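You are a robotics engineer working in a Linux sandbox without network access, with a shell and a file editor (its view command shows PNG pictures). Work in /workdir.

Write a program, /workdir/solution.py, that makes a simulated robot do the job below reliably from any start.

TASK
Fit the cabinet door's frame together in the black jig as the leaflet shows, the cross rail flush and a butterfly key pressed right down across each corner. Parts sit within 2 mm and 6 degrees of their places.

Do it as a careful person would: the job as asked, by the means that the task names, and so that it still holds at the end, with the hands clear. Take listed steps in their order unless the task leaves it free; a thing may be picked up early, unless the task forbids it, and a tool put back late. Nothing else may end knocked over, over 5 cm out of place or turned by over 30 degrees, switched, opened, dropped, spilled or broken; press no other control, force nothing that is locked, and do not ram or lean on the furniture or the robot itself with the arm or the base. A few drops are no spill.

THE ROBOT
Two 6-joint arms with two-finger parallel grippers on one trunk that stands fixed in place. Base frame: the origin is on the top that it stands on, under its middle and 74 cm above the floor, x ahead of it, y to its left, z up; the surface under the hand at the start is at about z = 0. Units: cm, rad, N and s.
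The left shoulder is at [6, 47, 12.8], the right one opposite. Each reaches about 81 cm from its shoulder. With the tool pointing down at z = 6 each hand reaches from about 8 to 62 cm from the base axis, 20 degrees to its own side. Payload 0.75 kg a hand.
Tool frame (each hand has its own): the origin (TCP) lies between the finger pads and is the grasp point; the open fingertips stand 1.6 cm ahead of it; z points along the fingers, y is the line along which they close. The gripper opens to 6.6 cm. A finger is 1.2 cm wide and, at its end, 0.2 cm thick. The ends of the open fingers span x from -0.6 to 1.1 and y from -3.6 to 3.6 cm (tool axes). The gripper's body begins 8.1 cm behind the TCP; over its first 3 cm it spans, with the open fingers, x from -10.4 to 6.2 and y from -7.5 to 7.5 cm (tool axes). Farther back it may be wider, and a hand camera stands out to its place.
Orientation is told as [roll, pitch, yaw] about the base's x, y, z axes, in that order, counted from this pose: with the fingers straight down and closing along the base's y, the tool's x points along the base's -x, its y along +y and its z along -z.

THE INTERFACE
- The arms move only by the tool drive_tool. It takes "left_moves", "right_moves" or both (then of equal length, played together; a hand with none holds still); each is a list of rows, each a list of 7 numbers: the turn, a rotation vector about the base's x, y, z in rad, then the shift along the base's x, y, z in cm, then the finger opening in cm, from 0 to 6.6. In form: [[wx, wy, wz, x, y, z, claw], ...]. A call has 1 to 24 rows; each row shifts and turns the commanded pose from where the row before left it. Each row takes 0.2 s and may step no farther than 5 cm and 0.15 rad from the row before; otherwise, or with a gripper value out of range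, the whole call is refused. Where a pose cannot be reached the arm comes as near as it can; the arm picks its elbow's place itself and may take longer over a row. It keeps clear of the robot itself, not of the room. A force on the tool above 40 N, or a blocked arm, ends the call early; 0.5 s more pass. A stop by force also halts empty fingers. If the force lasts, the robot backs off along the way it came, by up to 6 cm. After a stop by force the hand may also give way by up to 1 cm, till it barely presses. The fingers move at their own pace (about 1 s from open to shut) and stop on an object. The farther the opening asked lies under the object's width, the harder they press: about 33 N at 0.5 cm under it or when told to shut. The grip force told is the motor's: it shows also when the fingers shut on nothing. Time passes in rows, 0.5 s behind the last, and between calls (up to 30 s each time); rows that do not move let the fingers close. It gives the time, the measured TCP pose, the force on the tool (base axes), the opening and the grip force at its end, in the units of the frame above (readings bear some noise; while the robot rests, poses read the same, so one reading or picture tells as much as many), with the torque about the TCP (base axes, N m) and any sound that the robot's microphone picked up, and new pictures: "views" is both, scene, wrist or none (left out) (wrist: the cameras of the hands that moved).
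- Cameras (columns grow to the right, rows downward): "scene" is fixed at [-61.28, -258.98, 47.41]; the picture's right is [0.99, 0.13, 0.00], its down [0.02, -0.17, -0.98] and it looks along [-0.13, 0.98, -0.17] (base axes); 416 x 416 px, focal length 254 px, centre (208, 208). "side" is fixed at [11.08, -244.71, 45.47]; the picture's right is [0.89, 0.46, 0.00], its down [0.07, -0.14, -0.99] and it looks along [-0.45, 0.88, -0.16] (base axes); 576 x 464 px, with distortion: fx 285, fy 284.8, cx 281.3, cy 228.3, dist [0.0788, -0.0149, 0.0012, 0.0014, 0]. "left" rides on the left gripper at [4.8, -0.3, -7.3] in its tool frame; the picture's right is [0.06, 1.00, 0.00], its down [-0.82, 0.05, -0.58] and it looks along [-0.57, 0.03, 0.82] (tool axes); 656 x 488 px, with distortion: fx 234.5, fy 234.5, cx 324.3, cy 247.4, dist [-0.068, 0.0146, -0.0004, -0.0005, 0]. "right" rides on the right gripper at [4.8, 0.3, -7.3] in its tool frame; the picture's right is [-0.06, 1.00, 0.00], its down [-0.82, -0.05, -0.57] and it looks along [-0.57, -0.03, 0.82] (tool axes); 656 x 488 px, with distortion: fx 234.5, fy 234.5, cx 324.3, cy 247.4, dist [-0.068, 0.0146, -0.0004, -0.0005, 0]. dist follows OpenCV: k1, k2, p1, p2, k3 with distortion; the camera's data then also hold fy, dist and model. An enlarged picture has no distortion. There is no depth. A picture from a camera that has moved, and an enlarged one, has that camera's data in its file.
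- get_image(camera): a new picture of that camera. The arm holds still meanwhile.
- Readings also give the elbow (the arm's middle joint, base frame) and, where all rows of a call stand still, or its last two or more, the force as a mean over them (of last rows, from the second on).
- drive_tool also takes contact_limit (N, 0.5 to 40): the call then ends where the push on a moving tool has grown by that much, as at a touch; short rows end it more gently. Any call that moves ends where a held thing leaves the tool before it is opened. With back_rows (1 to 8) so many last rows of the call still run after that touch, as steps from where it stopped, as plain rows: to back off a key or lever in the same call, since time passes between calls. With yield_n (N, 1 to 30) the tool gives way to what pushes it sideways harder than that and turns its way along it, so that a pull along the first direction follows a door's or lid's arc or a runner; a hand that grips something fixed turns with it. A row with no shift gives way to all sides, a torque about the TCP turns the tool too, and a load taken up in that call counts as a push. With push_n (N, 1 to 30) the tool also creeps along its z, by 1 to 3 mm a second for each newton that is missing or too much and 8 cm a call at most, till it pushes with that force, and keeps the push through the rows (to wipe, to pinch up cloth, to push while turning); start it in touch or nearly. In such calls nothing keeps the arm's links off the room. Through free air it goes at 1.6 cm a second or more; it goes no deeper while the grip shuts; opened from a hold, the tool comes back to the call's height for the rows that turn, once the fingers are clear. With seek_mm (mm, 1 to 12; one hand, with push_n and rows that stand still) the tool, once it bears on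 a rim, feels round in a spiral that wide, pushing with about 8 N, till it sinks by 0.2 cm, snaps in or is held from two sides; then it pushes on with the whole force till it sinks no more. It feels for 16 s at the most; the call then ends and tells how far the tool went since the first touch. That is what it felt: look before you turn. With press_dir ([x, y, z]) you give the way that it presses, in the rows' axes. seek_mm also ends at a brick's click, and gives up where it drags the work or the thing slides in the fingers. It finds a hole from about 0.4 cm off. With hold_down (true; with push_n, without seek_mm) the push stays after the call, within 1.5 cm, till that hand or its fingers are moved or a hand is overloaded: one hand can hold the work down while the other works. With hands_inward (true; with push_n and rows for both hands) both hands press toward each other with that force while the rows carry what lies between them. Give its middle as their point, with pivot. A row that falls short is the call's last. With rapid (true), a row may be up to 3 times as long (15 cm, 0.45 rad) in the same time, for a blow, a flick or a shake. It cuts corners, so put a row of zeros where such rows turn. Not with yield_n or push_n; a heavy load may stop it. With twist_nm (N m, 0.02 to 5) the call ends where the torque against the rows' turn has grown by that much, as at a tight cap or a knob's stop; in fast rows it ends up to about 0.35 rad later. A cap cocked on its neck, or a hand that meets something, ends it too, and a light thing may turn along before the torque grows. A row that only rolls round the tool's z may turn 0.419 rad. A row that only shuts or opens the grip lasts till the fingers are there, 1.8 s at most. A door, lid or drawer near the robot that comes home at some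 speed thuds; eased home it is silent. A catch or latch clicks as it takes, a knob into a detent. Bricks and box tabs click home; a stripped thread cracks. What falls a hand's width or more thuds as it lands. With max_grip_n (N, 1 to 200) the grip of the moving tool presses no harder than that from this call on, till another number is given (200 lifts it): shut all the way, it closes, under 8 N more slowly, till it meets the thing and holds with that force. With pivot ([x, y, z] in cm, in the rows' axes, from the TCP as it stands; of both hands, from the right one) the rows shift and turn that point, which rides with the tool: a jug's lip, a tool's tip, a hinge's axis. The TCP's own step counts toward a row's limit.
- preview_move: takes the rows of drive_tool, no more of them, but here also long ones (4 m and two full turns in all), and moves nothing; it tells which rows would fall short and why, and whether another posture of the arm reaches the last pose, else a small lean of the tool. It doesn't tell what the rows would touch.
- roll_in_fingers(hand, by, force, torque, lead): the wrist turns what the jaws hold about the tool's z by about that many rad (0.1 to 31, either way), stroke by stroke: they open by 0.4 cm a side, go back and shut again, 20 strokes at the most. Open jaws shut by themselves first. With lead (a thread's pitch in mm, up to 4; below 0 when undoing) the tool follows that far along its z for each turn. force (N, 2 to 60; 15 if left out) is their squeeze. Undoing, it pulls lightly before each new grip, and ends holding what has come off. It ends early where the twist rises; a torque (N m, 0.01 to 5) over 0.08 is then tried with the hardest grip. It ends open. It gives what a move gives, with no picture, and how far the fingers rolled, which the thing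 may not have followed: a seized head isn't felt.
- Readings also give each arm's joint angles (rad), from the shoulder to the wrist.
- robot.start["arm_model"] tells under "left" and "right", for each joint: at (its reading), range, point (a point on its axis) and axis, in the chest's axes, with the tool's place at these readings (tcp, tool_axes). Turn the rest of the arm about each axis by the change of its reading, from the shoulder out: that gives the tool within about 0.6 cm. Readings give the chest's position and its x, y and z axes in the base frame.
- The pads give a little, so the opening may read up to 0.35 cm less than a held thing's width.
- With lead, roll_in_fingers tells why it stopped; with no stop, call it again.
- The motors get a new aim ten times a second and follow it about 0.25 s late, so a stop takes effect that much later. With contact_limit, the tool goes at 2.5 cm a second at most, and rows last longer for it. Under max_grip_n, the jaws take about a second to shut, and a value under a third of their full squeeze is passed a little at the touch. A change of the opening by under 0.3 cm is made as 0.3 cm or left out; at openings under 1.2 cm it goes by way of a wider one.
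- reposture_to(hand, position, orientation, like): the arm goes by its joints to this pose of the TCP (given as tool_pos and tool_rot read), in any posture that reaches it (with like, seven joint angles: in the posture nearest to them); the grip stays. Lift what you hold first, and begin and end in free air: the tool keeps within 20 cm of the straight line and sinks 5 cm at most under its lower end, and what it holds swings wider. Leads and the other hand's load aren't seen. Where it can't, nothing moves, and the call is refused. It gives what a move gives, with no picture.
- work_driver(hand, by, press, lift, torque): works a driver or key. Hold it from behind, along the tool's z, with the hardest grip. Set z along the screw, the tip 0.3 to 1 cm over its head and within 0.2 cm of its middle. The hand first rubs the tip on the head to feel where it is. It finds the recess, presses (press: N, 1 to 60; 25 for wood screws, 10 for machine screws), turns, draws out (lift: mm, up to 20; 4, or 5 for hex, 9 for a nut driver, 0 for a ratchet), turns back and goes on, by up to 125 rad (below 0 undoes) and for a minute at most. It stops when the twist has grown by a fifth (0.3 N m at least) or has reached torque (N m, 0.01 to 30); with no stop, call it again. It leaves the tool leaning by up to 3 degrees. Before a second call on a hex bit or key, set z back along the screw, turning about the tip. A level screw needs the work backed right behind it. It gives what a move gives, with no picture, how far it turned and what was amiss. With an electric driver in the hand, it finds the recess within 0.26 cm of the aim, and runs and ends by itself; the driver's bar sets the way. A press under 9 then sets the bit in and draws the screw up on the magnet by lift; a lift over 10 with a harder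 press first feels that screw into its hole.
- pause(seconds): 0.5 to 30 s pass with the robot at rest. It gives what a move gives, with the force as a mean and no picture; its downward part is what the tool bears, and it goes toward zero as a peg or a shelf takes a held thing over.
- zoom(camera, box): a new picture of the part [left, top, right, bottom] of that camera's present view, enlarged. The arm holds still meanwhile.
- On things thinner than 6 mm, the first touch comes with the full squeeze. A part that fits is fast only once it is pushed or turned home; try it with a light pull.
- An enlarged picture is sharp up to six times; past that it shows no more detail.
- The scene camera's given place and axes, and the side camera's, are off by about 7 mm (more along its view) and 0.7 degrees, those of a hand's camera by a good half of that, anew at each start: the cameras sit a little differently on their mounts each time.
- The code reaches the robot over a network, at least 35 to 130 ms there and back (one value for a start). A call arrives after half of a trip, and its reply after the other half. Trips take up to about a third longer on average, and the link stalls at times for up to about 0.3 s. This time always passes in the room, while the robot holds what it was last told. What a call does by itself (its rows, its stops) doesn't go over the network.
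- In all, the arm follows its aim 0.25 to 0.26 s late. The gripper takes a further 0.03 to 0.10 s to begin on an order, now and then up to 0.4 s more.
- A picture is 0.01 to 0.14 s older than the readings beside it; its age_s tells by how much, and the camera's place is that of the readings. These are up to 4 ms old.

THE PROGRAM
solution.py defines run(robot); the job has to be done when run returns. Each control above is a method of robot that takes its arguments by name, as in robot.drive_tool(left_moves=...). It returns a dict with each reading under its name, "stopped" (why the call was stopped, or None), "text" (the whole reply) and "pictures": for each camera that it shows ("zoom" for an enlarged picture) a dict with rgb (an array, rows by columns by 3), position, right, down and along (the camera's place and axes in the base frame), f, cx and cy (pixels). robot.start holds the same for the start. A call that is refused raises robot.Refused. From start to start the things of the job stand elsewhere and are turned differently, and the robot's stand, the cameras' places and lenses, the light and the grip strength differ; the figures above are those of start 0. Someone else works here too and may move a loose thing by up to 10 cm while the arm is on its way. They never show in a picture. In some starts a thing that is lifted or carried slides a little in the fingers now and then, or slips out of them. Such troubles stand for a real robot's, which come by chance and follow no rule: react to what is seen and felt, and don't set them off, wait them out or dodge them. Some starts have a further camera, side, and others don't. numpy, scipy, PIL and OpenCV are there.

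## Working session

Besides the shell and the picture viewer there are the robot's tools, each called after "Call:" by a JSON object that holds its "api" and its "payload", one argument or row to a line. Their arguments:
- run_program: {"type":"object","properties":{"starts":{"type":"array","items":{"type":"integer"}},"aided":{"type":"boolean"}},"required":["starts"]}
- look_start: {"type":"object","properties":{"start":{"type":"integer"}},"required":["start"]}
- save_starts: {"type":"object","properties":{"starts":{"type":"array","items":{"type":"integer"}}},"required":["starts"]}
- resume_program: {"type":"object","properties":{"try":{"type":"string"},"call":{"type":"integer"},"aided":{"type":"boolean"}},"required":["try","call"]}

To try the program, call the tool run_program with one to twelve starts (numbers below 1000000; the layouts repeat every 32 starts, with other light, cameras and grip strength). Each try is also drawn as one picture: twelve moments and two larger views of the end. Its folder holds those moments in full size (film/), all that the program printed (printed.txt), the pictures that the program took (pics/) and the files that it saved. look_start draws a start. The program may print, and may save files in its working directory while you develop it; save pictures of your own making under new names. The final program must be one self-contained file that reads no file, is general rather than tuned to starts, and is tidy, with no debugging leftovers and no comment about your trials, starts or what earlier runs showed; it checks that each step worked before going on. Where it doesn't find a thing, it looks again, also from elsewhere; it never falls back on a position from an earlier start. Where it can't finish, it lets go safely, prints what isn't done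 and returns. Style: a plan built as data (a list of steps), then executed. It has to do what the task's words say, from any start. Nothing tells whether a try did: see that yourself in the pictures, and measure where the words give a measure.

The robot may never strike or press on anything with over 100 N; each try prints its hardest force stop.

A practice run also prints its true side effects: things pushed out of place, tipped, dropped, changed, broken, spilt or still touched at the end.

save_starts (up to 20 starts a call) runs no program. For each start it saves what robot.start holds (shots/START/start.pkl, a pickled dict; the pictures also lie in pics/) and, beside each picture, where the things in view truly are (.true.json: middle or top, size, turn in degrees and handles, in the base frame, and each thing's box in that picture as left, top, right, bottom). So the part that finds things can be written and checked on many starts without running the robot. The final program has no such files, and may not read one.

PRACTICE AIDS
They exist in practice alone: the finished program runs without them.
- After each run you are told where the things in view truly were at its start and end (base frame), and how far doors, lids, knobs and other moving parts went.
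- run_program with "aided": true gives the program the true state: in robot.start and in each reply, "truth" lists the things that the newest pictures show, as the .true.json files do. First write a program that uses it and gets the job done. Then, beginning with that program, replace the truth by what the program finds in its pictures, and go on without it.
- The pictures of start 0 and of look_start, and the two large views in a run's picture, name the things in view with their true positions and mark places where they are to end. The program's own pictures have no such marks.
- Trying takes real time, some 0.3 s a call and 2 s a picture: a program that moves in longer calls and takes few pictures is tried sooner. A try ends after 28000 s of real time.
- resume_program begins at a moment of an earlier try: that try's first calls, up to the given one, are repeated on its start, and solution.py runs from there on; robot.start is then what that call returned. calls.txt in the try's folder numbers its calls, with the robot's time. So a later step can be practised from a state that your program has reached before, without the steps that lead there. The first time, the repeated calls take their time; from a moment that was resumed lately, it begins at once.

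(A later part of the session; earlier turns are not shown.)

```bash
cd /workdir && cat src/e_fitting.py src/debug.py
```

```text
# -------------------------------------------------------------------------------------- fitting

def hovering(frame):
    return raised(frame, HOVER - frame[2, 3])


class Joiner(Bench):
    """Takes the parts to their places."""

    def __init__(self, robot):
        super().__init__(robot)
        self.load = None  # the part that is held, in the tool's frame

    # Picking up

    def locate(self, arm, part):
        seen = fit(part.kind.shape, part.frame, [arm.look()], (1, 1, 0.3, 0.02, 0.02, 0.1),
                   (1.2, 0.8, 0.5, 0.3, 0.2, 0.1), [*JIG.blocks, *self.part_blocks(part)])
        if seen.score < 0.65:
            raise Trouble(f"the {part.kind.name} is no longer where it was")
        part.frame = seen.frame

    def holds(self, arm, kind):
        return arm.opening == 0 and abs(arm.width - kind.span + 0.1) < 0.3

    def take(self, move):
        arm, part, kind, held = move.arm, move.part, move.part.kind, inv(move.grasp)
        clear = kind.shape.height + 0.5 - kind.grip_height
        arm.opening, self.handled = kind.span + 1.4, part
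        self.travel(arm, raised(part.frame, clear + 3) @ move.grasp)
        self.locate(arm, part)
        arm.close_in(raised(part.frame, clear), held)
        arm.lower(raised(part.frame, clear), held, 0.3, 3)
        self.locate(arm, part)
        arm.lower(raised(part.frame, clear), held, 0.3, 3)
        arm.lower(part.frame, held, 0.15, 3)
        arm.grip(0)
        if not self.holds(arm, kind):
            raise Trouble(f"the fingers have missed the {kind.name}")
        self.loose.remove(part)
        self.load = Part(kind, held)
        arm.lift(max(HOVER - part.frame[2, 3], 3))
        self.measure_load(arm)

    # Measuring

    def measure_load(self, arm, also=()):
        """Find how the load sits in the fingers. Gives the views, which show the points also."""
        kind, views = self.load.kind, [arm.look()]
        if not self.holds(arm, kind):
            raise Trouble(f"the {kind.name} has slipped out")
        start = views[0].tool @ self.load.frame
        if kind is KEY:
            around = apply(start, box((-2, 2), (-1.4, 1.4), (-0.8, 2.2)))
            views.append(arm.zoom(views[0], np.vstack([around, *also])))
        kept = fit(kind.shape, start, views[-1:], kind.slack, (0.12, 0.1, 0.07))
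        kept.score += 0.04
        slid = [fit(kind.shape, raised(start, -way), views[-1:], kind.slack,
                    (0.5, 0.3, 0.2, 0.1, 0.07)) for way in (0, 0.5)]
        seen = max(kept, *slid, key=lambda seen: seen.score)
        self.load.frame = inv(views[0].tool) @ seen.frame
        return views

    def gauge(self, arm, slot, goal):
        """Measure the load and its place from one pose of the camera. Gives that place."""
        views = self.measure_load(arm, apply(goal, box((-2.5, 2.5), (-2.5, 2.5), [1.2])))
        own = Part(self.load.kind, views[0].tool @ self.load.frame).blocks
        jig = fit(JIG, np.eye(4), views[:1], (0.12, 0.12, 0.12, 0.004, 0.004, 0.004),
                  (0.5, 0.3, 0.2, 0.1), own + self.part_blocks()).frame
        if not slot.sits_in:
            return jig @ goal
        ends = apply(goal, np.outer((1, -1), (slot.kind.shape.points[:, 0].max(), 0, 0)))
        for holder in slot.sits_in:
            part = self.fitted[holder]
            seen = fit(part.kind.shape, jig @ part.frame, views, (0.1, 0.1, 0.05, 0.003, 0.003, 0.005),
                       (0.3, 0.2, 0.15, 0.08), own + JIG.blocks + self.part_blocks(part))
            end = norm(apply(inv(holder.frame), ends)[:, :2] * (1, 0.5), axis=1).argmin()
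            ends[end] = apply(seen.frame @ inv(holder.frame), ends[end])[0]
        along = ends[0] - ends[1]
        return level(*ends.mean(0), np.arctan2(along[1], along[0]))

    # Putting down

    def settle(self, arm, kind, held, place, approach, home):
        """Lower a frame that rides on the tool to its place, wiggling it where it catches. Tells
        whether it has come to bear within home of it."""
        lever = 0.7 * kind.shape.points[:, 0].max()
        stations = [place @ pose((0, y, z)) for y, z in approach]
        arm.close_in(stations[0], held)
        for station in stations:
            arm.lower(station, held, 0.08 if station is stations[-1] else 0.15, lever)
        arm.pushed, stalls = min(arm.pushed, 0.2), 0
        for _ in range(32):
            miss = arm.miss(place, held)
            low = -miss[2] < home + 0.008 * stalls
            if low and arm.pushed > 0.3:
                return True
            if -miss[2] < approach[-1][1] - 0.65:
                arm.trim /= 2
            if low or arm.pushed < 0.4:
                arm.creep(miss, 0.25)
            elif stalls < 16:
                way = yaw_of(place) + kind.tight_way + 1.2 * (stalls - stalls // 3)
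                wiggle = np.array([np.cos(way), np.sin(way), 0, 0, 0, 0])
                if stalls % 3 == 2:
                    wiggle = np.array([0, 0, 0, 0, 0, 1 / max(lever, 4)])
                arm.creep(miss, 0.15 * (arm.pushed < 1.5), min(0.25 + 0.04 * stalls, 0.6) * wiggle)
                stalls += 1
            else:
                break
        return False

    def carry_to(self, arm, goal):
        self.travel(arm, hovering(goal) @ inv(self.load.frame), self.load)

    def let_go(self, arm):
        """Open the fingers and draw them up."""
        self.handled.frame = arm.tool() @ self.load.frame
        arm.grip(self.load.kind.span + 1.2)
        self.load = None
        arm.lift(3.5)

    def set_down(self, arm, goal):
        """Lay the load on the table."""
        self.carry_to(arm, goal)
        self.measure_load(arm)
        self.settle(arm, self.load.kind, self.load.frame, goal, ((0, 0.8),), 0.3)
        self.let_go(arm)
        part = self.handled
        part.frame = level(*part.frame[:2, 3], TABLE_Z, yaw_of(part.frame))
        self.loose.append(part)

    def seat(self, arm, slot, goal):
        kind = slot.kind
        for _ in range(4):
            self.carry_to(arm, goal)
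            place = self.gauge(arm, slot, goal)
            if self.settle(arm, kind, self.load.frame, place, kind.approach, kind.home):
                self.let_go(arm)
                self.fitted[slot] = Part(kind, goal)
                return place
            arm.lift(2.5)
        raise Trouble(f"the {slot.name} does not go in")

    def press(self, arm, place, grasp):
        """Press a key right down with the fingertips, one on each wing."""
        tool = place @ grasp
        tips = apply(tool, np.vstack([finger_corners(1.8, side)[:4] for side in (1, -1)]))
        contact = np.average(tips, axis=0, weights=np.exp((tips[:, 2].min() - tips[:, 2]) / 0.03))
        tool[:3, 3] += place[:3, 3] + UP * KEY.shape.height - contact
        held = inv(tool) @ place
        arm.grip(1.8)
        arm.close_in(raised(place, 0.8), held)
        arm.lower(raised(place, 0.8), held, 0.2, 1)
        for _ in range(10):
            if arm.pushed < 2.2:
                arm.creep(arm.miss(place, held), 0.5)
        arm.lift(3)

    # Checking

    def inspect(self, arm, slots):
        """Measure the fitted parts anew, and strike out those of slots that are not in place."""
        arm.opening = OPEN
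        for yaw in (0, 0.7, -0.7):
            views = self.pair_of_views(arm, (-3, 0, 1), 21, yaw)
            confirmed = [slot for slot in self.fitted if self.confirm(slot, views)]
            slots = [slot for slot in slots if slot not in confirmed]
            if not slots:
                return
        for slot in slots:
            self.handled = self.fitted.pop(slot)
        raise Trouble(f"the {slots[-1].name} is not in its place")

    def confirm(self, slot, views):
        part, shape = self.fitted[slot], slot.kind.shape
        if min(view.shows(part.points[shape.on_top]).mean() for view in views) < 0.5:
            return False
        near, far = (fit(shape, part.frame, views, (0.2, 0.2, 0.4, 0.04, 0.04, 0.02), radii,
                         [*JIG.blocks, *self.part_blocks(part)])
                     for radii in ((0.3, 0.2, 0.1), (1.2, 0.8, 0.5, 0.3, 0.2, 0.1)))
        seen = far if far.score > near.score + 0.05 else near
        if seen.score < 0.6 or not slot.has_at(seen.frame):
            return False
        part.frame = level(*seen.frame[:2, 3], slot.frame[2, 3], yaw_of(seen.frame))
        return True

    # Steps

    def install(self, slot):
        for part in self.loose:
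            if part.kind is slot.kind and slot.has_at(part.frame):
                self.loose.remove(part)
                self.fitted[slot] = part
                return self.inspect(self.working[0], [slot])
        for _ in range(3):
            move = self.choose(slot)
            self.take(move)
            if move.goal[2, 3] > TABLE_Z:
                place = self.seat(move.arm, slot, move.goal)
                if slot.kind is KEY:
                    self.press(move.arm, place, move.grasp)
                return self.inspect(move.arm, [slot])
            self.set_down(move.arm, move.goal)
        raise Trouble(f"the {slot.kind.name} stays out of reach")

    def check_all(self):
        self.inspect(self.working[0], list(self.fitted))

    def free_hands(self):
        """Lay down what is held, open the fingers and raise them."""
        for arm in self.working:
            arm.mishaps.append(arm.tool())
            arm.take_command()
            if self.load:
                self.handled.frame = arm.tool() @ self.load.frame
                if self.holds(arm, self.load.kind):
                    self.put_away(arm)
            self.load = None
            arm.grip(max(arm.opening, min(arm.width + 1.2, OPEN)))
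            arm.lift(np.clip(10 - arm.tool()[2, 3], 0, 6))
            arm.opening = OPEN

    def put_away(self, arm):
        """Lay the load on a free spot of the table, or failing that on whatever is under it."""
        part, grasps = self.handled, inv(self.load.frame)[None]
        arm.lift(2)
        for frame in self.free_spots(part, [part.frame[:3, 3], arm.shoulder]):
            if self.grasp_costs(arm, grasps, frame, part.kind.span + 1.2)[0] < 2.5:
                with contextlib.suppress(NoWay):
                    return self.set_down(arm, frame)
        for _ in range(60):
            if arm.pushed < 1.8:
                arm.creep(np.zeros(6), 0.5)
        self.let_go(arm)

    def clear_hands(self):
        for arm in self.working:
            self.park(arm)


# ======================================================================== development only
import pickle as _pickle, time as _time, traceback as _tb
np.set_printoptions(precision=3, suppress=True, linewidth=200)
class Recorder:
    def __init__(s, robot):
        s.r = robot; s.start = robot.start; s.Refused = robot.Refused; s.log = []; s.n = 0; s.truth = {}
    def __getattr__(s, name):
        def call(**kw):
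            r = getattr(s.r, name)(**kw); s.n += 1
            q = {k: v for k, v in r.items() if k != 'pictures'}
            q['pictures'] = {c: {k: v for k, v in p.items() if k != 'rgb'} for c, p in (r.get('pictures') or {}).items()}
            s.log.append((name, kw, q))
            if r.get('stopped'): _long('  [%d] STOPPED' % s.n, r['stopped'])
            elif 'out of reach' in r.get('text', '') or 'short' in r.get('text', ''): print('  [%d] TEXT' % s.n, [l for l in r['text'].split('\n') if 'reach' in l or 'short' in l])
            return r
        return call
NOTES = []
_view_init = View.__init__
def _vi(self, arm, picture):
    _view_init(self, arm, picture); self.n = getattr(arm.robot, 'n', 0); self.cam = 'zoom' if 'dist' not in picture else arm.side
    self.meta = {k: v for k, v in picture.items() if k != 'rgb'}
View.__init__ = _vi
def _freeze(v): return dict(n=v.n, cam=v.cam, side=v.arm.side, joints=v.joints, width=v.width, tool=v.tool, camera=v.camera, meta=v.meta)
_fit = fit
def fit(shape, start, views, spread, radii, screens=()):
    f = _fit(shape, start, views, spread, radii, screens)
    if spread[3] != 0.2: NOTES.append(('fit', shape_name(shape), start, [_freeze(v) for v in views], spread, radii, list(screens), f.frame, f.score, f.count))
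    return f
def shape_name(s):
    for k, v in globals().items():
        if v is s and k.isupper(): return k
        if hasattr(v, 'shape') and getattr(v, 'shape') is s and k.isupper(): return k
_run = run
def run(robot):
    rec = Recorder(robot); t = _time.time(); REC[:] = [rec]
    try: _run(rec)
    except Exception: _tb.print_exc(file=__import__('sys').stdout)
    finally:
        print('calls', rec.n, 'real %.0f s, cpu %.0f s' % (_time.time() - t, _time.process_time()))
        _pickle.dump(dict(start={k: v for k, v in rec.start.items() if k != 'pictures'}, log=rec.log, notes=NOTES, first=rec.n - len(rec.log)), open('log.pkl', 'wb'))
def checkpoint(label, state):
    import io
    class P(_pickle.Pickler):
        def persistent_id(s, o):
            if type(o) is Recorder: return 'robot'
            if isinstance(o, type) and globals().get(o.__name__) is o and o.__module__ == __name__: return ('class', o.__name__)
            for i, k in enumerate(KINDS):
                if o is k: return ('kind', i)
            for i, k in enumerate(SLOTS):
                if o is k: return ('slot', i)
    f = io.BytesIO(); P(f, 1).dump(state); n = REC[0].n
    open('state_%d.pkl' % n, 'wb').write(f.getvalue()); print('== checkpoint', label, 'call', n)
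def restore(robot, run, n):
    import glob
    class U(_pickle.Unpickler):
        def persistent_load(s, p): return robot if p == 'robot' else globals()[p[1]] if p[0] == 'class' else (KINDS if p[0] == 'kind' else SLOTS)[p[1]]
    robot.n = n
    return U(open(glob.glob('/workdir/runs/%s*/state_%d.pkl' % (run, n))[0], 'rb')).load()
REC = []
def true_parts(robot, arm):
    """Truth of the last pictures, in the base frame."""
    for _, _, r in robot.log[::-1]:
        t = r.get('truth')
        if t: return t['things'] if isinstance(t, dict) else t
def _wrap(cls, name, before=None, after=None):
    f = getattr(cls, name)
    def g(self, *a, **k):
        x = before(self, *a, **k) if before else None
        r = f(self, *a, **k)
        if after: after(self, r, x, *a, **k)
        return r
    g.__name__ = name; setattr(cls, name, g)
def _n(): return REC[0].n if REC else 0
def _f(v, d=2): return ' '.join('%.*f' % (d, x) for x in v)
LONG = []
def _long(*a): LONG.append(' '.join(map(str, a))); open('long.txt', 'a').write(LONG[-1] + '\n')
def _short(*a): print(*a); _long(*a)
def _lastfits(k): return ' '.join('%s%.2f/%d' % (n[1][0], n[8], n[9]) for n in NOTES[k:])
_checkpoint = checkpoint
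def checkpoint(label, state):
    import io, contextlib
    with contextlib.redirect_stdout(io.StringIO()): _checkpoint(label, state)
    _long('== checkpoint', label, _n())
if REC is not None:
    _wrap(Bench, 'survey', None, lambda s, r, x: (_short('[%d] survey' % _n(), ''.join(p.kind.name[0] for p in s.loose), 'tall', len(s.fixed) - 14, 'cal', [len(a.sightings) for a in s.arms])))
    _wrap(Joiner, 'install', lambda s, slot: checkpoint(slot.name, s))
    _wrap(Bench, 'choose', None, lambda s, m, x, slot: _long('[%d]' % _n(), slot.name, m.arm.side, 'cost %.1f lean %.2f spot %.1f' % (m.cost, tilt_of(m.grasp @ DOWN), (m.grasp @ pose(TIP))[0, 3]), 'RELAY' * int(m.goal[2, 3] < -1)))
    _wrap(Joiner, 'locate', lambda s, a, p: (len(NOTES), p.frame), lambda s, r, x, a, p: _long('  [%d] locate' % _n(), _lastfits(x[0]), _f(step_between(x[1], p.frame)[[0, 1, 2, 5]])))
    _wrap(Joiner, 'measure_load', lambda s, *a: (len(NOTES), s.load.frame), lambda s, r, x, a, *k: _long('  [%d] load' % _n(), 'w', a.width, _lastfits(x[0]), _f(untwist(inv(x[1]) @ s.load.frame), 3)))
    _wrap(Joiner, 'gauge', lambda s, *a: len(NOTES), lambda s, r, x, a, slot, goal: (_long('  [%d] gauge' % _n(), _lastfits(x + 3), _f(untwist(inv(goal) @ r), 3)), checkpoint('gauge', (s, a, slot, goal, r))))
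    TRACE = []
    def _creep(s, r, x, miss, sink, wiggle=None): TRACE.append((s.tool(), s.pushed, wiggle is not None))
    _wrap(Arm, 'creep', None, _creep)
    def _settled(s, r, x, arm, kind, held, place, *a):
        at = [untwist(inv(place) @ t @ held) for t, _, _ in TRACE]
        _long('  [%d] settle' % _n(), r, 'n', len(TRACE), 'wig', sum(t[2] for t in TRACE), ' '.join('%.1f,%.1f,%.1f%s' % (*u[:3] * 10, '*' * t[2]) for u, t in list(zip(at, TRACE))[-8:]), _f(at[-1][3:] * 1000, 0), 'F', _f(REC[0].log[-1][2][arm.side + '_contact_force'], 0))
        print('%s%d/%d%s' % (kind.name[0], len(TRACE), sum(t[2] for t in TRACE), '' if r else '!'), end=' ')
    _wrap(Joiner, 'settle', lambda *a, **k: TRACE.clear(), _settled)
    def _conf(s, r, x, slot, views):
        if len(NOTES) == x: return _long('  [%d] confirm' % _n(), slot.name, 'unseen')
        n = NOTES[-1] if NOTES[-1][8] > NOTES[-2][8] + .05 else NOTES[-2]
        e = min((untwist(inv(slot.frame @ level(0, 0, 0, t)) @ n[7]) for t in slot.kind.turns), key=lambda e: abs(e[5]))
        if not r or slot is list(s.fitted)[-1] or len(s.fitted) == 9: _long('  [%d] confirm' % _n(), slot.name, r, _lastfits(x), _f(e[:3]), _f(e[3:], 3))
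        if not r: print('?' + slot.kind.name[0], end=' ')
    _wrap(Joiner, 'confirm', lambda *a: len(NOTES), _conf)
    _wrap(Joiner, 'free_hands', lambda s: _n() and checkpoint('setback', s))
    _wrap(Bench, 'search', lambda s, *a: (checkpoint('search', (s, *a)), _time.process_time())[1], lambda s, r, x, kind, spot, yaw: _long('  [%d] search' % _n(), kind.name, _f(spot, 0), 'cpu %.0f' % (_time.process_time() - x), ' | '.join(_f(untwist(p.frame)[:3], 1) + ' t%.2f' % tilt_of(p.frame) for p in s.loose if p.kind is kind)))
    def print(*a, **k):
        import builtins
        if str(a[0]).startswith('Setback'): a = ('[%d] ' % _n() + a[0][:110],); _long(*a)
        builtins.print(*a, **k)
    for _st in PLAN: _st.action = getattr(Joiner, _st.action.__name__)
```

```bash
cd /workdir && cat src/b_vision.py src/b_finding.py; cat tmp/p1.py; cat build.sh
```

```text
# --------------------------------------------------------------------------------------- vision

def camera_pose(picture):
    axes = np.column_stack([picture["right"], picture["down"], picture["along"]])
    return pose(picture["position"], rotvec(axes))


class View:
    """A picture from a hand's camera, placed in the world by that arm's calibration."""

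    def __init__(self, arm, picture):
        self.arm, self.width = arm, arm.width
        self.joints = arm.joints_for(camera_pose(picture) @ inv(arm.mount), arm.joints)
        self.image = cv2.GaussianBlur(picture["rgb"].astype(np.float32), (0, 0), 0.7)
        self.focal = picture["f"]
        self.centre = np.array([picture["cx"], picture["cy"]]) - 0.5
        self.distortion = picture.get("dist", np.zeros(5))
        self.refresh()

    def refresh(self):
        self.tool, self.camera = self.arm.tool(self.joints), self.arm.camera(self.joints)
        self.eye = self.camera[:3, 3]

    def project(self, points):
        local = (points - self.eye) @ self.camera[:3, :3]
        ray = local[..., :2] / np.maximum(local[..., 2:], 0.1)
        r2, xy = dot(ray, ray)[..., None], ray[..., :1] * ray[..., 1:]
        k1, k2, p1, p2, k3 = self.distortion
        bent = (ray * (1 + r2 * (k1 + r2 * (k2 + r2 * k3)))
                + 2 * xy * (p1, p2) + (r2 + 2 * ray ** 2) * (p2, p1))
        return self.focal * bent + self.centre

    def colours(self, points):
        """The colours at a table (rows x columns x 3) of points."""
        pixels = self.project(points).astype(np.float32)
        return cv2.remap(self.image, pixels, None, cv2.INTER_LINEAR, borderMode=cv2.BORDER_REPLICATE)

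    def shows(self, points, screens=(), margin=0.25):
        """Which points are in the picture, clear of the fingers and of the blocks in screens."""
        pixels = self.project(points)
        shown = ((pixels > 4) & (pixels < np.subtract(self.image.shape[1::-1], 5))).all(1)
        fingers = [block(apply(self.tool, finger_corners(self.width, side, margin)))
                   for side in (1, -1)]
        shown[shown] = ~hidden_by([*fingers, *screens], points[shown], self.eye)
        return shown

    def match(self, shape, frame, screens, radius):
        """Look across each visible edge point of a shape for the step in colour that it makes.

        Gives the points and the ways across (in the shape's frame), how far off the steps are,
        how strong they are, and the size of a pixel there."""
        points, across, facing, paler = shape.edges_from(apply(inv(frame), self.eye)[0])
        chosen = facing & (shape.on_top | (radius < 0.35))
        chosen[chosen] = self.shows(apply(frame, points[chosen]), screens)
        points, across, along = points[chosen], across[chosen], shape.along[chosen]
        if not len(points):
            return points, across, *np.zeros((3, 0))
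        pixel = (apply(frame, points) - self.eye) @ self.camera[:3, 2] / self.focal
        reach = np.maximum(radius, 1.5 * pixel)[:, None]
        shares = np.linspace(-1, 1, 25)
        offsets, half = reach * shares, np.maximum(pixel[:, None], reach / 12)

        def profile(distances):
            line = points[:, None] + across[:, None] * distances[..., None]
            return sum(self.colours(apply(frame, line + (side * along)[:, None]))
                       for side in (-0.06, 0, 0.06)) / 3

        inner, outer = profile(offsets - half), profile(offsets + half)
        step = (inner - outer) / (20 + (inner + outer).mean((1, 2), keepdims=True) / 2)
        light = step.mean(2, keepdims=True)
        strength = norm(light + 2.5 * (step - light), axis=2)
        strength[paler[chosen]] *= light[paler[chosen], :, 0] > 0
        before, here, after = strength[:, :-2], strength[:, 1:-1], strength[:, 2:]
        peaks = here * (here >= before) * (here > after)
        merit = np.minimum(peaks, 0.2 + 0.2 * peaks) * np.exp(-shares[1:-1] ** 2)
        best = np.arange(len(points)), merit.argmax(1)
        between = (before - after)[best] / np.minimum(2 * (before - 2 * here + after)[best], -1e-6)
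        found = offsets[:, 1:-1][best] + np.clip(between, -0.5, 0.5) * reach[:, 0] / 12
        return points, across, found, peaks[best], pixel


@dataclass
class Fit:
    frame: np.ndarray        # the shape's pose
    information: np.ndarray  # inverse covariance of a twist in the shape's frame
    score: float             # the share of its visible edge points that the pictures bear out
    count: int               # how many edge points are visible


def fit(shape, start, views, spread, radii, screens=()):
    """Move a shape from start, where it lies to within spread (a twist), onto the pictured edges,
    looking for them within each of the radii in turn."""
    prior, frame = np.diag(1 / np.square(spread)), start
    for radius in radii:
        points, across, found, strength, pixel = (
            np.concatenate(column) for column in
            zip(*(view.match(shape, frame, screens, radius) for view in views)))
        jacobian = np.c_[across, np.cross(points, across)]
        noise = np.hypot(0.5 * pixel, max(0.02, 0.2 * radius))
        so_far, change = untwist(inv(start) @ frame), np.zeros(6)
        for loose in (4, 3, 2, 1.5, 1.5):
            misfit = (found - jacobian @ change) / noise
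            weights = (strength > 0.03) / (1 + (misfit / loose) ** 2) ** 2 / (4 * noise ** 2)
            information = jacobian.T @ (weights[:, None] * jacobian)
            change = np.linalg.solve(information + prior,
                                     jacobian.T @ (weights * found) - prior @ so_far)
        frame = frame @ twist(change)
    agrees = (strength > 0.05) & (abs(found - jacobian @ change) < 1.3 * noise)
    return Fit(frame, information, agrees.sum() / max(len(agrees), 1), len(agrees))


class Grid:
    """Square cells on a level plane; a map over them has y down its rows and x along them."""

    def __init__(self, low, high, z, cell):
        xs, ys = (np.arange(a, b, cell) for a, b in zip(low[:2], high[:2]))
        self.points = np.dstack([*np.meshgrid(xs, ys), np.full((len(ys), len(xs)), z)])
        self.cell = cell

    def paint(self, view, screens=()):
        """What a view shows of the plane, and where it shows it."""
        shown = view.shows(self.points.reshape(-1, 3), screens).reshape(self.points.shape[:2])
        return view.colours(self.points), shown

    def stencil(self, outlines, yaw, radius, scale=1.0):
        """The outlines turned by yaw, filled in on a square of cells."""
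        size = int(radius / self.cell)
        stencil = np.zeros((2 * size + 1, 2 * size + 1), np.uint8)
        turn = level(0, 0, 0, yaw)[:2, :2] * scale / self.cell
        corners = [np.round((outline @ turn.T + size) * 16).astype(np.int32) for outline in outlines]
        return cv2.fillPoly(stencil, corners, 1, shift=4).astype(np.float32)


def spot_jig(view, around):
    """Where the jig's pattern of pale stops on a dark board best fits a view, and how well."""
    grid = Grid(around - 45, around + 45, around[2], 0.4)
    colours, shown = grid.paint(view)
    light = np.log(colours.mean(2) + 10)
    light = np.where(shown, np.clip(light - np.median(light[shown]), -0.4, 0.4), 0)
    light = cv2.GaussianBlur(light.astype(np.float32), (0, 0), 1.2)
    best = (-np.inf, None)
    for yaw, scale in itertools.product(np.arange(-15, 15) * np.pi / 30, (0.9, 1.0, 1.1)):
        stops = grid.stencil(JIG.tops, yaw, 21, scale)
        board = grid.stencil([rectangle((-11.3, 11.3), (-14.8, 14.8))], yaw, 21, scale) * (1 - stops)
        near = cv2.dilate(stops, np.ones((9, 9))) * board
        kernel = 2 * stops / stops.sum() - board / board.sum() - near / near.sum()
        scores = cv2.filter2D(light, -1, kernel, borderType=cv2.BORDER_CONSTANT)
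        if scores.max() > best[0]:
            spot = grid.points[np.unravel_index(scores.argmax(), scores.shape)]
            spot = view.eye + (spot - view.eye) / scale
            best = (scores.max(), level(*(spot - JIG.height * UP), yaw))
    return best




# ------------------------------------------------------------------------------- finding things

@dataclass(eq=False)
class Kind:
    name: str
    shape: Shape
    count: int
    approach: tuple            # the stations on its way in, as (y, z) from its place
    turns: tuple = (0,)        # the turns about the vertical that leave it the same
    span: float = WIDTH        # its width between the fingers
    grip_yaw: float = 0        # of the hand, against the part
    grip_spots: tuple = (0,)   # where along it the fingers may hold it
    grip_height: float = 0.45  # of the fingertips over its underside
    slack: tuple = (0.4, 0.1, 0.4, 0.012, 0.08, 0.012)  # how it may shift and turn in the fingers
    tight_way: float = np.pi / 2  # the direction in which its fit is the closest
    home: float = 0.18         # the height over its place from which it may be let go
    falls: tuple = tuple(box([0], (0, 0.1, -0.1, 0.22, -0.22), [0]))  # its turns after a fall


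RAIL = Kind("long rail", mitred_shape(DOOR_Y, True), 2, ((0, 1.35),),
            grip_spots=(-1.3, 1.3, -3, 3, -5, 5))
# A side comes in from outside, just over the stops, so that its mitres push the rails into line.
SIDE = Kind("short side", mitred_shape(DOOR_X, False), 2, ((-0.35, 2.15), (-0.35, 1.5), (0, 1.35)),
            grip_spots=(0, -1.5, 1.5, -3, 3))
CROSS = Kind("cross rail", cross_shape(), 1, ((0, 2.15),), turns=(0, np.pi), span=2.58,
             grip_spots=(0, -1.5, 1.5, -3, 3), tight_way=0)
KEY = Kind("butterfly key", key_shape(), 4, ((0, 1.55),), turns=(0, np.pi), span=3.0,
           grip_yaw=np.pi / 2, grip_height=1.1, slack=(0.1, 0.4, 0.4, 0.15, 0.012, 0.03),
           tight_way=0, home=0.7, falls=tuple(box((0, 0.5, -0.5), (0, 0.4, -0.4), (0, 0.4, -0.4))))
KINDS = (RAIL, SIDE, CROSS, KEY)


@dataclass(eq=False)
class Part:
    kind: Kind
    frame: np.ndarray

    @property
    def blocks(self):
        return placed_blocks(self.kind.shape.blocks, self.frame)

    @property
    def points(self):
        return apply(self.frame, self.kind.shape.points)


def distinct(parts):
    """The parts without those that overlap an earlier one."""
    kept = []
    for part in parts:
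        taken = [planes for other in kept for planes in other.blocks]
        if (gap_to(taken, part.points) < 0.2).mean() < 0.4:
            kept.append(part)
    return kept


class TopView:
    """The table from above, merged from the views that look the most steeply down on each spot."""

    def __init__(self, views, low, high):
        self.grid, self.views = Grid(low, high, TABLE_Z + THICKNESS, 0.2), views
        total, weights = 0, 1e-9
        for view in views:
            colours, shown = self.grid.paint(view)
            weight = (shown * unit(view.eye - self.grid.points)[..., 2] ** 12)[..., None]
            total, weights = total + colours * weight, weights + weight
        shown = weights[..., 0] > 1e-4
        bare = shown & (gap_to([OVER_JIG], self.grid.points) > 1)
        colours = total / weights
        colours[~shown] = usual = np.median(colours[bare], axis=0)
        table = cv2.medianBlur(np.where(bare[..., None], colours, usual).astype(np.uint8), 101)
        red, green, blue = np.log((colours + 10) / (table + 10.0)).astype(np.float32).transpose(2, 0, 1)
        self.light = (red + green + blue) / 3
        self.red = 2 * red - green - blue
        self.white = np.log(colours.min(2) + 10).astype(np.float32)

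    def spots(self, likeness, outlines, yaws, least):
        """Scores and poses, best first, at which outlines enclose a patch of high likeness."""
        radius = norm(np.vstack(outlines), axis=1).max() + 1.5
        best, turns = np.zeros((2, *likeness.shape))
        for yaw in yaws:
            inside = self.grid.stencil(outlines, yaw, radius)
            around = cv2.dilate(inside, np.ones((9, 9))) - inside
            scores = cv2.filter2D(likeness, -1, inside / inside.sum() - around / around.sum(),
                                  borderType=cv2.BORDER_CONSTANT)
            turns, best = np.where(scores > best, yaw, turns), np.maximum(scores, best)
        while best.max() > least:
            cell = np.unravel_index(best.argmax(), best.shape)
            yield best[cell], level(*self.grid.points[cell][:2], TABLE_Z, turns[cell])
            best[norm(self.grid.points - self.grid.points[cell], axis=2) < 2.5] = 0

    def spots_of(self, kind, least, scale=1.0, doubtful=False):
        """Where the wood and the outline of a kind show. doubtful cells count neither way."""
        if kind.shape.pale:
            likeness = np.where(doubtful, np.float32(0.4), np.clip(self.light / 0.3, 0, 1))
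        else:
            likeness = np.clip(self.red / 0.3, 0, 1) * (self.light < 0.05) * (self.red < 0.6)
        yaws = np.arange(0, 2 * np.pi / len(kind.turns), 0.08 if kind.shape.pale else 0.12)
        return self.spots(likeness, [scale * top for top in kind.shape.tops], yaws, least)

    def flat_parts(self, barred):
        """The parts that lie flat on the table outside the barred blocks, the surest first."""
        candidates = []
        for kind in KINDS:
            spots = (spot for spot in self.spots_of(kind, 0.4) if gap_to(barred, spot[1][:3, 3] + UP) > 0)
            for score, frame in itertools.islice(spots, 8):
                points = Part(kind, frame).points[::5]
                view = max(self.views, key=lambda view: (
                    view.shows(points) * unit(view.eye - points)[:, 2] ** 2).sum())
                seen = fit(kind.shape, frame, [view], (1, 1, 0.1, 0.01, 0.01, 0.1), (0.8, 0.5, 0.3, 0.2))
                if seen.score > 0.65 and score * seen.score > 0.44:
                    candidates.append((score * seen.score, Part(kind, seen.frame)))
        return [part for _, part in sorted(candidates, key=lambda candidate: -candidate[0])]

    def fallen_parts(self, kind, views, known):
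        """The parts of a kind that lie in any way, on the table or on the known things, as views
        from different sides show them; the surest first."""
        eye, shape, candidates = self.views[0].eye, kind.shape, []
        screens = [*JIG.blocks, *(planes for part in known for planes in part.blocks)]
        solid = [TABLE, *JIG.blocks, *placed_blocks(screens, pose(UP * (POCKET_FLOOR - THICKNESS)))]
        doubtful = hidden_by(screens, self.grid.points.reshape(-1, 3), eye).reshape(self.light.shape)
        for _, spot in itertools.islice(self.spots_of(kind, 0.2, 1.06, doubtful), 8):
            sight = spot[:3, 3] + THICKNESS * UP - eye
            for top, fall in itertools.product((0.3, 1.5, 2.7, 3.8), kind.falls):
                start = (level(*(eye + sight * (top - eye[2]) / sight[2]), yaw_of(spot))
                         @ pose(turn=fall) @ pose(-shape.height * UP))
                seen = fit(shape, start, views, (1, 1, 1, 0.2, 0.2, 0.2), (1, 0.7, 0.5), screens)
                if seen.score > 0.6:
                    seen = fit(shape, seen.frame, views, (1, 1, 1, 0.2, 0.2, 0.2), (0.3, 0.2, 0.2), screens)
                    part = Part(kind, seen.frame)
                    if (seen.score > 0.7 and seen.count > 0.5 * len(shape.points)
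                            and gap_to(solid, part.points).min() > -0.3):
                        candidates.append((seen.score, part))
        return [part for _, part in sorted(candidates, key=lambda candidate: -candidate[0])]

    def tall_things(self):
        """Blocks around the leaflet, found by its white foot behind the jig, and the red sleeve."""
        edge = np.clip((self.white - np.roll(self.white, 6, axis=1)) / 0.15, -1, 1)
        feet = self.spots(edge, [rectangle((0, 1.2), (-21, 21))], np.arange(-0.3, 0.3, 0.02), 0.5)
        feet = (frame for _, frame in feet if 12.6 < frame[0, 3] < 25)
        wedge = block([(x, y, z) for x, z in ((-1, 0), (12.5, 27), (20, 0)) for y in (-22.5, 22.5)])
        sleeves = self.spots(np.clip(self.red / 0.4 - 1, 0, 1), [octagon(2.2)], [0], 0.4)
        return ([wedge @ inv(frame) for frame in itertools.islice(feet, 1)]
                + [upright(octagon(3.4), 0, 8) @ inv(frame) for _, frame in sleeves])
import sys; sys.path[:0]=['tmp']
from lg import *; import solution as S, json, glob, time
nm={'long maple rail':S.RAIL,'short maple side':S.SIDE,'walnut cross rail':S.CROSS,'walnut butterfly key':S.KEY}
def bench(s):
    R=type('R',(),dict(start=pickle.load(open(f'shots/{s}/start.pkl','rb'))))
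    n={}
    for f in glob.glob(f'shots/{s}/pics/*.true.json'):
        for t in json.load(open(f))['things']: n[t['name'],tuple(t['centre'])]=t
    T=list(n.values()); sl=[t for t in T if 'new sanding' in t['name']]; lf=([t for t in T if 'door leaflet' in t['name']]+[0])[0] or dict(centre=np.array(sl[0]['centre'])+(30,-50,0),yaw=-90)
    j=np.array(sl[0]['centre'][:2])+(5,-48.5) if sl else np.array(lf['centre'][:2])-(25,0)
    J=S.level(*j,1.2,0); B=S.inv(J); b=S.Bench(R)
    for a in b.arms: a.base=B
    wedge = S.block([(x, y, z) for x, z in ((-1, 0), (12.5, 27), (20, 0)) for y in (-22.5, 22.5)])
    b.fixed=[S.TABLE,*S.JIG.blocks,wedge@S.inv(B@S.level(*lf['centre'][:2],0,np.radians(lf['yaw']+90))@S.pose((-9.65,0,0))),S.upright(S.octagon(3.4),0,8)@S.inv(S.level(-5,48.5,-1.2,0))]
    b.loose=[S.Part(nm[t['name']],B@S.level(*t['centre'][:2],0,np.radians(t['yaw']))) for t in T if t['name'] in nm]
    return b,j
SANDER=[S.block(S.box((-8,13),(55,78),(-1.2,7.6)))]
if __name__=='__main__':
  for s in map(int,sys.argv[1:]):
    b,j=bench(s); out=[]; t=time.time(); sg=9
    for slot in S.SLOTS:
        if not [p for p in b.loose if p.kind is slot.kind]: out.append('none'); continue
        for k in range(3):
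            try: m=b.choose(slot)
            except S.Trouble: out.append('FAIL'); b.loose.remove([p for p in b.loose if p.kind is slot.kind][0]); break
            lean=S.tilt_of(m.grasp@S.DOWN); fin=abs(m.goal[2,3]-S.TABLE_Z)>.1
            sg=min(sg,S.gap_to(SANDER,S.apply(m.part.frame@m.grasp,S.hand_points(5))).min())
            out.append('%s%s%.1f%s'%('' if fin else '~',m.arm.side[0].upper(),m.cost,'/'*int(round(lean/.15))))
            m.part.frame=m.goal
            if fin: b.loose.remove(m.part); b.fitted[slot]=m.part; break
    print(s,j.round(),'%.0fs'%(time.time()-t),'sander %.1f'%sg,' '.join(out),flush=True)
#!/bin/sh
# build.sh [final | MAIN]
cat src/a_geometry.py src/b_vision.py src/b_finding.py src/c_arm.py src/d_job.py src/e_fitting.py src/f_plan.py > solution.py
if [ "$1" != final ]; then cat $1 src/debug.py >> solution.py; fi
python -c "import solution"
```

View /workdir/start0/pics/000_left.png

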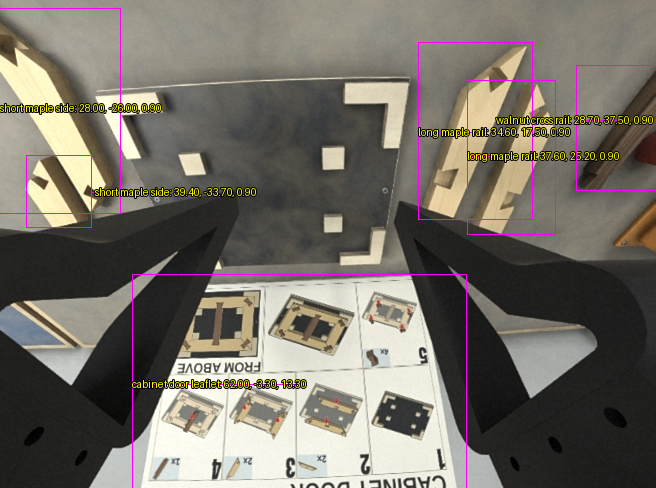

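```bash
cd /workdir && ./build.sh && ls runs | tail -5; ls tmp | head -100; ls shots | tr '\n' ' '
```

```text
034_start0
034_start1
034_start2
035_start0
036_start1
a.png
b.png
ba.py
ba2.py
c1.py
c2.py
c3.py
c4.py
cal.pkl
cal.py
cal2.py
cl.py
e.py
e1.py
e2.py
e3.py
f1.py
f2.py
fg.py
fr.py
fr2.py
jl.py
jl2.py
lag.pkl
layouts.txt
lg.py
m0.png
m1.png
m2.png
m3.png
main.py
main0.py
mont.py
o1.txt
o2.txt
ov.py
p1.py
rect.py
sum.py
t1.py
t2.py
t3.py
t4.py
t5.py
t6.py
t7.py
t8.py
t9.py
tr.py
z1.py
z2.py
z3.py
z4.py
z5.py
z6.py
0 1 10 11 12 13 14 15 16 17 18 19 2 20 21 22 23 24 25 26 27 28 29 3 30 31 4 5 6 7 8 9 
```

Call:
{"api": "run_program", "payload": {
  "starts": [0,1,2],
  "aided": true
}}

```text
start 0: the program ran to its end; ended at 870 s after 537 calls; force stops 0; side effects: none; picture: runs/037_start0/film.png
truly, at the start (base frame, cm): long maple rail middle [34.6, 17.5, 0.9], turned 175.0 degrees; long maple rail middle [37.6, 25.2, 0.9], turned 1.0 degrees; short maple side middle [28.0, -26.0, 0.9], turned -5.0 degrees; short maple side middle [39.4, -33.7, 0.9], turned 172.0 degrees; walnut cross rail middle [28.7, 37.5, 0.9], turned 178.0 degrees; walnut butterfly key middle [25.3, -38.2, 1.0], turned 110.0 degrees; walnut butterfly key middle [22.2, -44.6, 1.0], turned 51.0 degrees; walnut butterfly key middle [35.6, -47.4, 1.0], turned 120.0 degrees; walnut butterfly key middle [43.2, -39.6, 1.0], turned 5.0 degrees; cabinet door leaflet middle [62.0, -3.3, 13.3], turned -89.0 degrees
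truly, at the end (base frame, cm): long maple rail middle [43.5, -5.0, 2.4], turned 90.0 degrees; long maple rail middle [28.5, -4.9, 2.4], turned -90.0 degrees; short maple side middle [36.1, 6.0, 2.4], turned -180.0 degrees; short maple side middle [36.0, -16.0, 2.4], turned 0.0 degrees; walnut cross rail middle [36.0, -5.0, 2.4], turned 179.0 degrees; walnut butterfly key middle [25.3, -38.2, 1.0], turned 110.0 degrees; walnut butterfly key middle [22.2, -44.6, 1.0], turned 51.0 degrees; walnut butterfly key middle [37.5, -52.7, 1.0], turned 115.0 degrees; walnut butterfly key middle [43.2, -39.6, 1.0], turned 5.0 degrees; spindle knob middle [38.0, 61.0, 18.7], turned -90.0 degrees; clamping washer middle [38.0, 61.0, 17.0], turned -90.0 degrees; worn sanding sleeve middle [38.0, 61.0, 12.4], turned -90.0 degrees; new sanding sleeve middle [31.0, 43.5, 3.8], turned -90.0 degrees; blue scrap tray middle [34.0, 83.5, 1.8], turned -90.0 degrees; maple guide bar middle [29.5, -87.0, 0.9], turned 0.0 degrees
[71] survey llsscbbbb tall 2 cal [6, 6]
l11/1 l10/0 s12/1 s15/1 c25/16! c24/16! c20/14 [351] Setback in 'fit the far left key': the butterfly key is no longer where it was
[396] Setback in 'look over the table': the right arm finds no place to look from
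[440] Setback in 'look over the table': the right arm finds no place to look from
[485] Setback in 'look over the table': the right arm finds no place to look from
[530] Setback in 'look over the table': the right arm finds no place to look from
Not done: fit the far left key; fit the near left key; fit the far right key; fit the near right key; check the whole frame; take the hands clear
calls 537 real 482 s, cpu 35 s

start 1: the program ran to its end; ended at 1077 s after 682 calls; force stops 0; side effects: none; picture: runs/037_start1/film.png
truly, at the start (base frame, cm): long maple rail middle [39.8, 20.1, 0.9], turned -1.0 degrees; long maple rail middle [34.0, 27.9, 0.9], turned -6.0 degrees; short maple side middle [24.5, -20.0, 0.9], turned 0.0 degrees; short maple side middle [28.2, -29.2, 0.9], turned -171.0 degrees; walnut cross rail middle [39.7, 37.7, 0.9], turned -26.0 degrees; walnut butterfly key middle [32.2, -37.0, 1.0], turned -12.0 degrees; walnut butterfly key middle [13.9, -27.9, 1.0], turned -71.0 degrees; walnut butterfly key middle [43.3, -36.5, 1.0], turned 79.0 degrees; walnut butterfly key middle [49.8, -34.0, 1.0], turned -1.0 degrees; cabinet door leaflet middle [56.5, -5.5, 13.3], turned -91.0 degrees; new sanding sleeve middle [26.0, 48.5, 3.8], turned -90.0 degrees
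truly, at the end (base frame, cm): long maple rail middle [23.5, 0.0, 2.4], turned -90.0 degrees; long maple rail middle [38.5, -0.1, 2.4], turned 90.0 degrees; short maple side middle [31.0, 11.0, 2.4], turned -180.0 degrees; short maple side middle [30.9, -11.0, 2.4], turned 0.0 degrees; walnut cross rail middle [31.0, -0.1, 2.4], turned 0.0 degrees; walnut butterfly key middle [23.7, 10.7, 3.1], turned -135.0 degrees; walnut butterfly key middle [38.3, 10.8, 3.1], turned 133.0 degrees; walnut butterfly key middle [38.3, -10.9, 3.1], turned 44.0 degrees; walnut butterfly key middle [23.7, -10.8, 3.1], turned -45.0 degrees; spindle knob middle [33.0, 66.0, 18.7], turned -90.0 degrees; worn sanding sleeve middle [33.0, 66.0, 12.4], turned -90.0 degrees; new sanding sleeve middle [26.0, 48.5, 3.8], turned -90.0 degrees; maple guide bar middle [24.5, -82.0, 0.9], turned 0.0 degrees; blue scrap tray middle [29.0, 88.5, 1.8], turned -90.0 degrees; sanding machine leaflet middle [57.4, 87.5, 13.3], turned -90.0 degrees
[71] survey llsscbbbb tall 2 cal [6, 6]
l10/1 l10/1 s9/0 [187] Setback in 'fit the left side': the short side is no longer where it was
[234] survey sscbbbb tall 2 cal [10, 8]
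s17/2 s18/4 [347] Setback in 'fit the cross rail': the left arm was stopped (stopped in row 11 (left hand): the held thing left 
[393] survey cbbbb tall 2 cal [14, 10]
c16/2 b16/8 b11/5 b12/5 b9/0 The frame is fitted together.
calls 682 real 602 s, cpu 53 s

start 2: the program ran to its end; ended at 1089 s after 709 calls; force stops 1, the hardest at 44 N; side effects: none; picture: runs/037_start2/film.png
truly, at the start (base frame, cm): long maple rail middle [27.1, -5.9, 0.9], turned 0.0 degrees; long maple rail middle [21.4, 5.0, 0.9], turned -162.0 degrees; short maple side middle [15.5, -28.2, 0.9], turned -121.0 degrees; short maple side middle [13.0, -66.7, 0.9], turned 167.0 degrees; walnut cross rail middle [45.0, 12.9, 0.9], turned 149.0 degrees; walnut butterfly key middle [33.4, -54.3, 1.0], turned 80.0 degrees; walnut butterfly key middle [16.2, -55.3, 1.0], turned 68.0 degrees; walnut butterfly key middle [51.8, -69.8, 1.0], turned -156.0 degrees; walnut butterfly key middle [45.1, -46.2, 1.0], turned -95.0 degrees; new sanding sleeve middle [31.0, 23.5, 3.8], turned -90.0 degrees; cabinet door leaflet middle [61.7, -27.1, 13.3], turned -87.0 degrees; worn sanding sleeve middle [38.0, 41.0, 12.4], turned -90.0 degrees
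truly, at the end (base frame, cm): long maple rail middle [43.5, -24.9, 2.4], turned 90.0 degrees; long maple rail middle [28.5, -25.0, 2.4], turned -90.0 degrees; short maple side middle [36.0, -36.1, 2.7], turned 0.0 degrees; walnut cross rail middle [36.0, -25.0, 2.4], turned 0.0 degrees; walnut butterfly key middle [29.0, -36.4, 4.4], turned 139.0 degrees; walnut butterfly key middle [43.2, -36.1, 4.1], turned 45.0 degrees; blue scrap tray middle [34.0, 63.5, 1.8], turned -90.0 degrees; worn sanding sleeve middle [38.0, 41.0, 12.4], turned -90.0 degrees; sanding machine leaflet middle [62.4, 62.5, 13.3], turned -90.0 degrees
[73] survey llsscbbbb tall 2 cal [6, 6]
l9/0 l11/2 s13/0 s12/0 c9/0 c14/3 b13/1 b9/0 b8/0 [510] Setback in 'fit the near right key': the right arm was stopped (stopped in row 9 (right hand): the force on th
[513] Setback in 'free the hands': the right arm was stopped (stopped in row 9 (right hand): the held thing left the
  [561] TEXT ["right hand out of reach, approached as far as the arm can: row 4 (row 4: the arm would meet the robot's body; short by 0.9 cm and 0.105 rad)"]
[561] Setback in 'look over the table': the right arm was stopped (None)
  [607] TEXT ["right hand out of reach, approached as far as the arm can: row 21 (row 21: the arm would meet the robot's body; short by 1.5 cm and 0.017 rad)"]
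[607] Setback in 'look over the table': the right arm was stopped (None)
  [653] TEXT ["right hand out of reach, approached as far as the arm can: row 22 (row 22: the arm would meet the robot's body; short by 0.9 cm and 0.017 rad)"]
[653] Setback in 'look over the table': the right arm was stopped (None)
  [701] TEXT ["right hand out of reach, approached as far as the arm can: row 3 (row 3: the arm would meet the robot's body; short by 0.4 cm and 0.052 rad)"]
[701] Setback in 'look over the table': the right arm was stopped (None)
Not done: fit the near right key; check the whole frame; take the hands clear
calls 709 real 590 s, cpu 43 s
```

```bash
cd /workdir && grep -v checkpoint runs/037_start0/long.txt | cut -c1-220; echo; grep checkpoint runs/037_start0/long.txt | tr '\n' ';' | sed 's/== checkpoint//g'
```

```text
[71] survey llsscbbbb tall 2 cal [6, 6]
[71] far rail left cost 2.3 lean 0.30 spot 5.0 
  [76] locate R1.00/212 -0.01 -0.06 -0.03 -0.00
  [82] locate R1.00/196 -0.00 -0.01 -0.03 0.00
  [90] load w 3.93 R0.88/146 R0.88/146 R0.88/146 -0.150 0.123 -0.059 -0.001 0.003 -0.006
  [94] load w 3.93 R0.99/147 R0.99/147 R0.99/147 0.008 -0.007 -0.003 0.001 -0.000 0.001
  [94] gauge J1.00/22 0.053 0.068 -0.037 0.000 0.000 0.001
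  [107] settle True n 11 wig 1 -0.7,-0.5,12.3 -0.6,-0.4,12.1 -0.1,-0.4,9.9 -0.2,-0.3,9.9 -0.9,0.2,8.9 0.0,0.7,4.2* -0.1,0.2,3.1 -0.2,0.2,1.1 -1 4 -2 F 0 -1 2
  [114] confirm far rail True R0.92/664 R0.92/664 0.12 -0.05 0.03 -0.016 -0.001 0.000
[114] near rail left cost 0.4 lean 0.15 spot -1.3 
  [117] locate R1.00/233 0.20 -0.11 0.01 -0.00
  [123] locate R1.00/223 0.01 0.01 -0.01 -0.00
  [131] load w 3.93 R0.98/187 R0.98/187 R0.98/187 0.016 -0.100 0.043 0.002 -0.001 0.000
  [135] load w 3.93 R0.67/190 R0.92/193 R0.92/193 -0.113 0.011 -0.640 -0.000 0.090 -0.003
  [135] gauge J0.92/26 0.027 -0.028 0.041 -0.000 0.001 -0.000
  [147] settle True n 10 wig 0 -0.6,0.5,13.1 1.2,1.6,12.7 -1.0,-0.5,9.7 0.8,0.5,7.2 1.0,-0.7,6.2 0.0,-0.8,3.7 -0.0,-0.8,0.5 0.1,-0.7,0.2 3 -1 -1 F 1 -3 10
  [154] confirm near rail True R0.99/642 R0.99/642 -0.13 0.03 -0.00 0.017 -0.002 -0.001
[154] left side right cost 2.8 lean 0.45 spot 0.0 
  [158] locate S1.00/230 0.03 0.05 -0.05 0.00
  [164] locate S1.00/230 -0.02 -0.01 0.01 -0.00
  [173] load w 3.89 S1.00/174 S1.00/174 S1.00/174 0.051 0.025 0.013 -0.003 0.000 -0.002
  [176] load w 3.89 S0.72/180 S0.76/179 S0.77/179 0.034 0.011 -0.319 -0.003 -0.015 0.011
  [176] gauge J0.98/121 -0.036 0.058 -0.000 0.000 0.001 -0.000
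  [190] settle True n 12 wig 1 -0.5,-2.6,10.5 0.2,0.0,9.6 0.2,0.1,9.5 0.2,1.1,8.1 0.3,1.2,5.3 0.3,0.9,5.1 0.5,0.9,0.7* 0.1,0.5,0.4 29 10 -1 F -0 4 8
  [197] confirm left side True S0.83/491 S0.83/490 -0.15 -0.05 0.01 -0.007 -0.003 0.001
[197] right side right cost 0.0 lean 0.00 spot 0.0 
  [200] locate S1.00/215 0.02 0.02 -0.03 0.00
  [207] locate S1.00/205 0.02 0.01 0.01 0.00
  [215] load w 3.89 S0.99/163 S0.99/163 S0.99/163 0.070 0.029 0.014 0.000 0.004 0.002
  [218] load w 3.89 S0.58/166 S0.77/166 S0.77/166 -0.008 -0.015 -0.380 0.000 -0.003 0.002
  [218] gauge J0.84/69 -0.050 -0.005 0.105 -0.001 0.002 0.002
  [235] settle True n 15 wig 1 -0.9,0.5,13.7 -0.5,0.4,13.6 -0.3,0.0,12.3 -0.3,0.3,10.3 -0.2,0.1,8.3 -0.6,0.0,5.1* 0.2,-0.0,3.7 0.3,0.1,1.7 12 7 -1 F -1 -0 2
  [241] confirm right side True S0.98/326 S0.98/326 -0.00 -0.02 0.05 0.000 -0.001 0.000
[241] cross rail left cost 2.2 lean 0.30 spot 1.5 
  [244] locate C0.94/294 0.26 -0.17 0.02 -0.00
  [250] locate C0.90/294 0.04 0.03 -0.02 0.00
  [258] load w 2.48 C0.70/223 C0.85/222 C0.57/221 -0.163 -0.056 0.132 0.000 -0.002 -0.015
  [260] load w 2.48 C0.83/223 C0.82/223 C0.83/223 -0.034 0.000 -0.052 -0.005 0.006 0.001
  [260] gauge J0.96/55 R1.00/3 R1.00/94 0.043 -0.028 0.042 0.000 0.000 -0.010
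  [287] settle False n 25 wig 16 -1.5,2.0,11.2* 0.1,2.2,12.4* -1.7,-6.3,8.5* -2.0,0.2,7.5* -1.2,-0.1,7.3* -1.0,-0.1,6.4* 0.4,-0.2,6.1* 0.2,1.5,5.8* 38 -31 -5 F -2 8 -1
  [290] load w 2.48 C0.42/224 C0.59/223 C0.55/224 0.170 0.004 0.013 -0.001 0.037 0.011
  [290] gauge J0.94/53 R0.67/3 R1.00/92 0.077 0.007 0.010 0.000 0.000 -0.004
  [316] settle False n 24 wig 16 -0.1,1.1,9.1* -0.2,-0.2,9.9* -0.4,-1.6,9.1* -0.8,2.7,8.5* -0.9,-1.0,8.2* 0.2,1.5,8.0* -0.3,-0.1,7.8* -0.5,-1.8,6.1* 10 2 5 F -5 10 -0
  [319] load w 2.48 C0.60/223 C0.79/223 C0.59/223 0.032 -0.056 0.139 -0.006 0.028 0.016
  [319] gauge J0.96/57 R1.00/3 R1.00/90 0.071 -0.024 0.031 0.000 0.000 -0.010
  [341] settle True n 20 wig 14 0.3,1.2,12.7* 0.5,-0.2,10.7* -0.8,3.2,9.1* 0.1,-0.4,8.4* -0.5,0.5,7.9* -2.4,1.2,7.4* -1.0,-0.1,5.5* -0.9,0.1,2.3* 29 -3 2 F -6 12 -2
  [347] confirm cross rail True C0.72/588 C0.72/588 -0.07 -0.07 -0.02 -0.017 0.000 -0.008
[347] far left key right cost 2.5 lean 0.45 spot 0.0 
[351] Setback in 'fit the far left key': the butterfly key is no longer where it was
[396] Setback in 'look over the table': the right arm finds no place to look from
[440] Setback in 'look over the table': the right arm finds no place to look from
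[485] Setback in 'look over the table': the right arm finds no place to look from
[530] Setback in 'look over the table': the right arm finds no place to look from

 far rail 71; gauge 94; near rail 114; gauge 135; left side 154; gauge 176; right side 197; gauge 218; cross rail 241; gauge 260; gauge 290; gauge 319; far left key 347; setback 351; search 394; setback 396; search 438; setback 440; search 483; setback 485; search 528; setback 530; setback 533;
```

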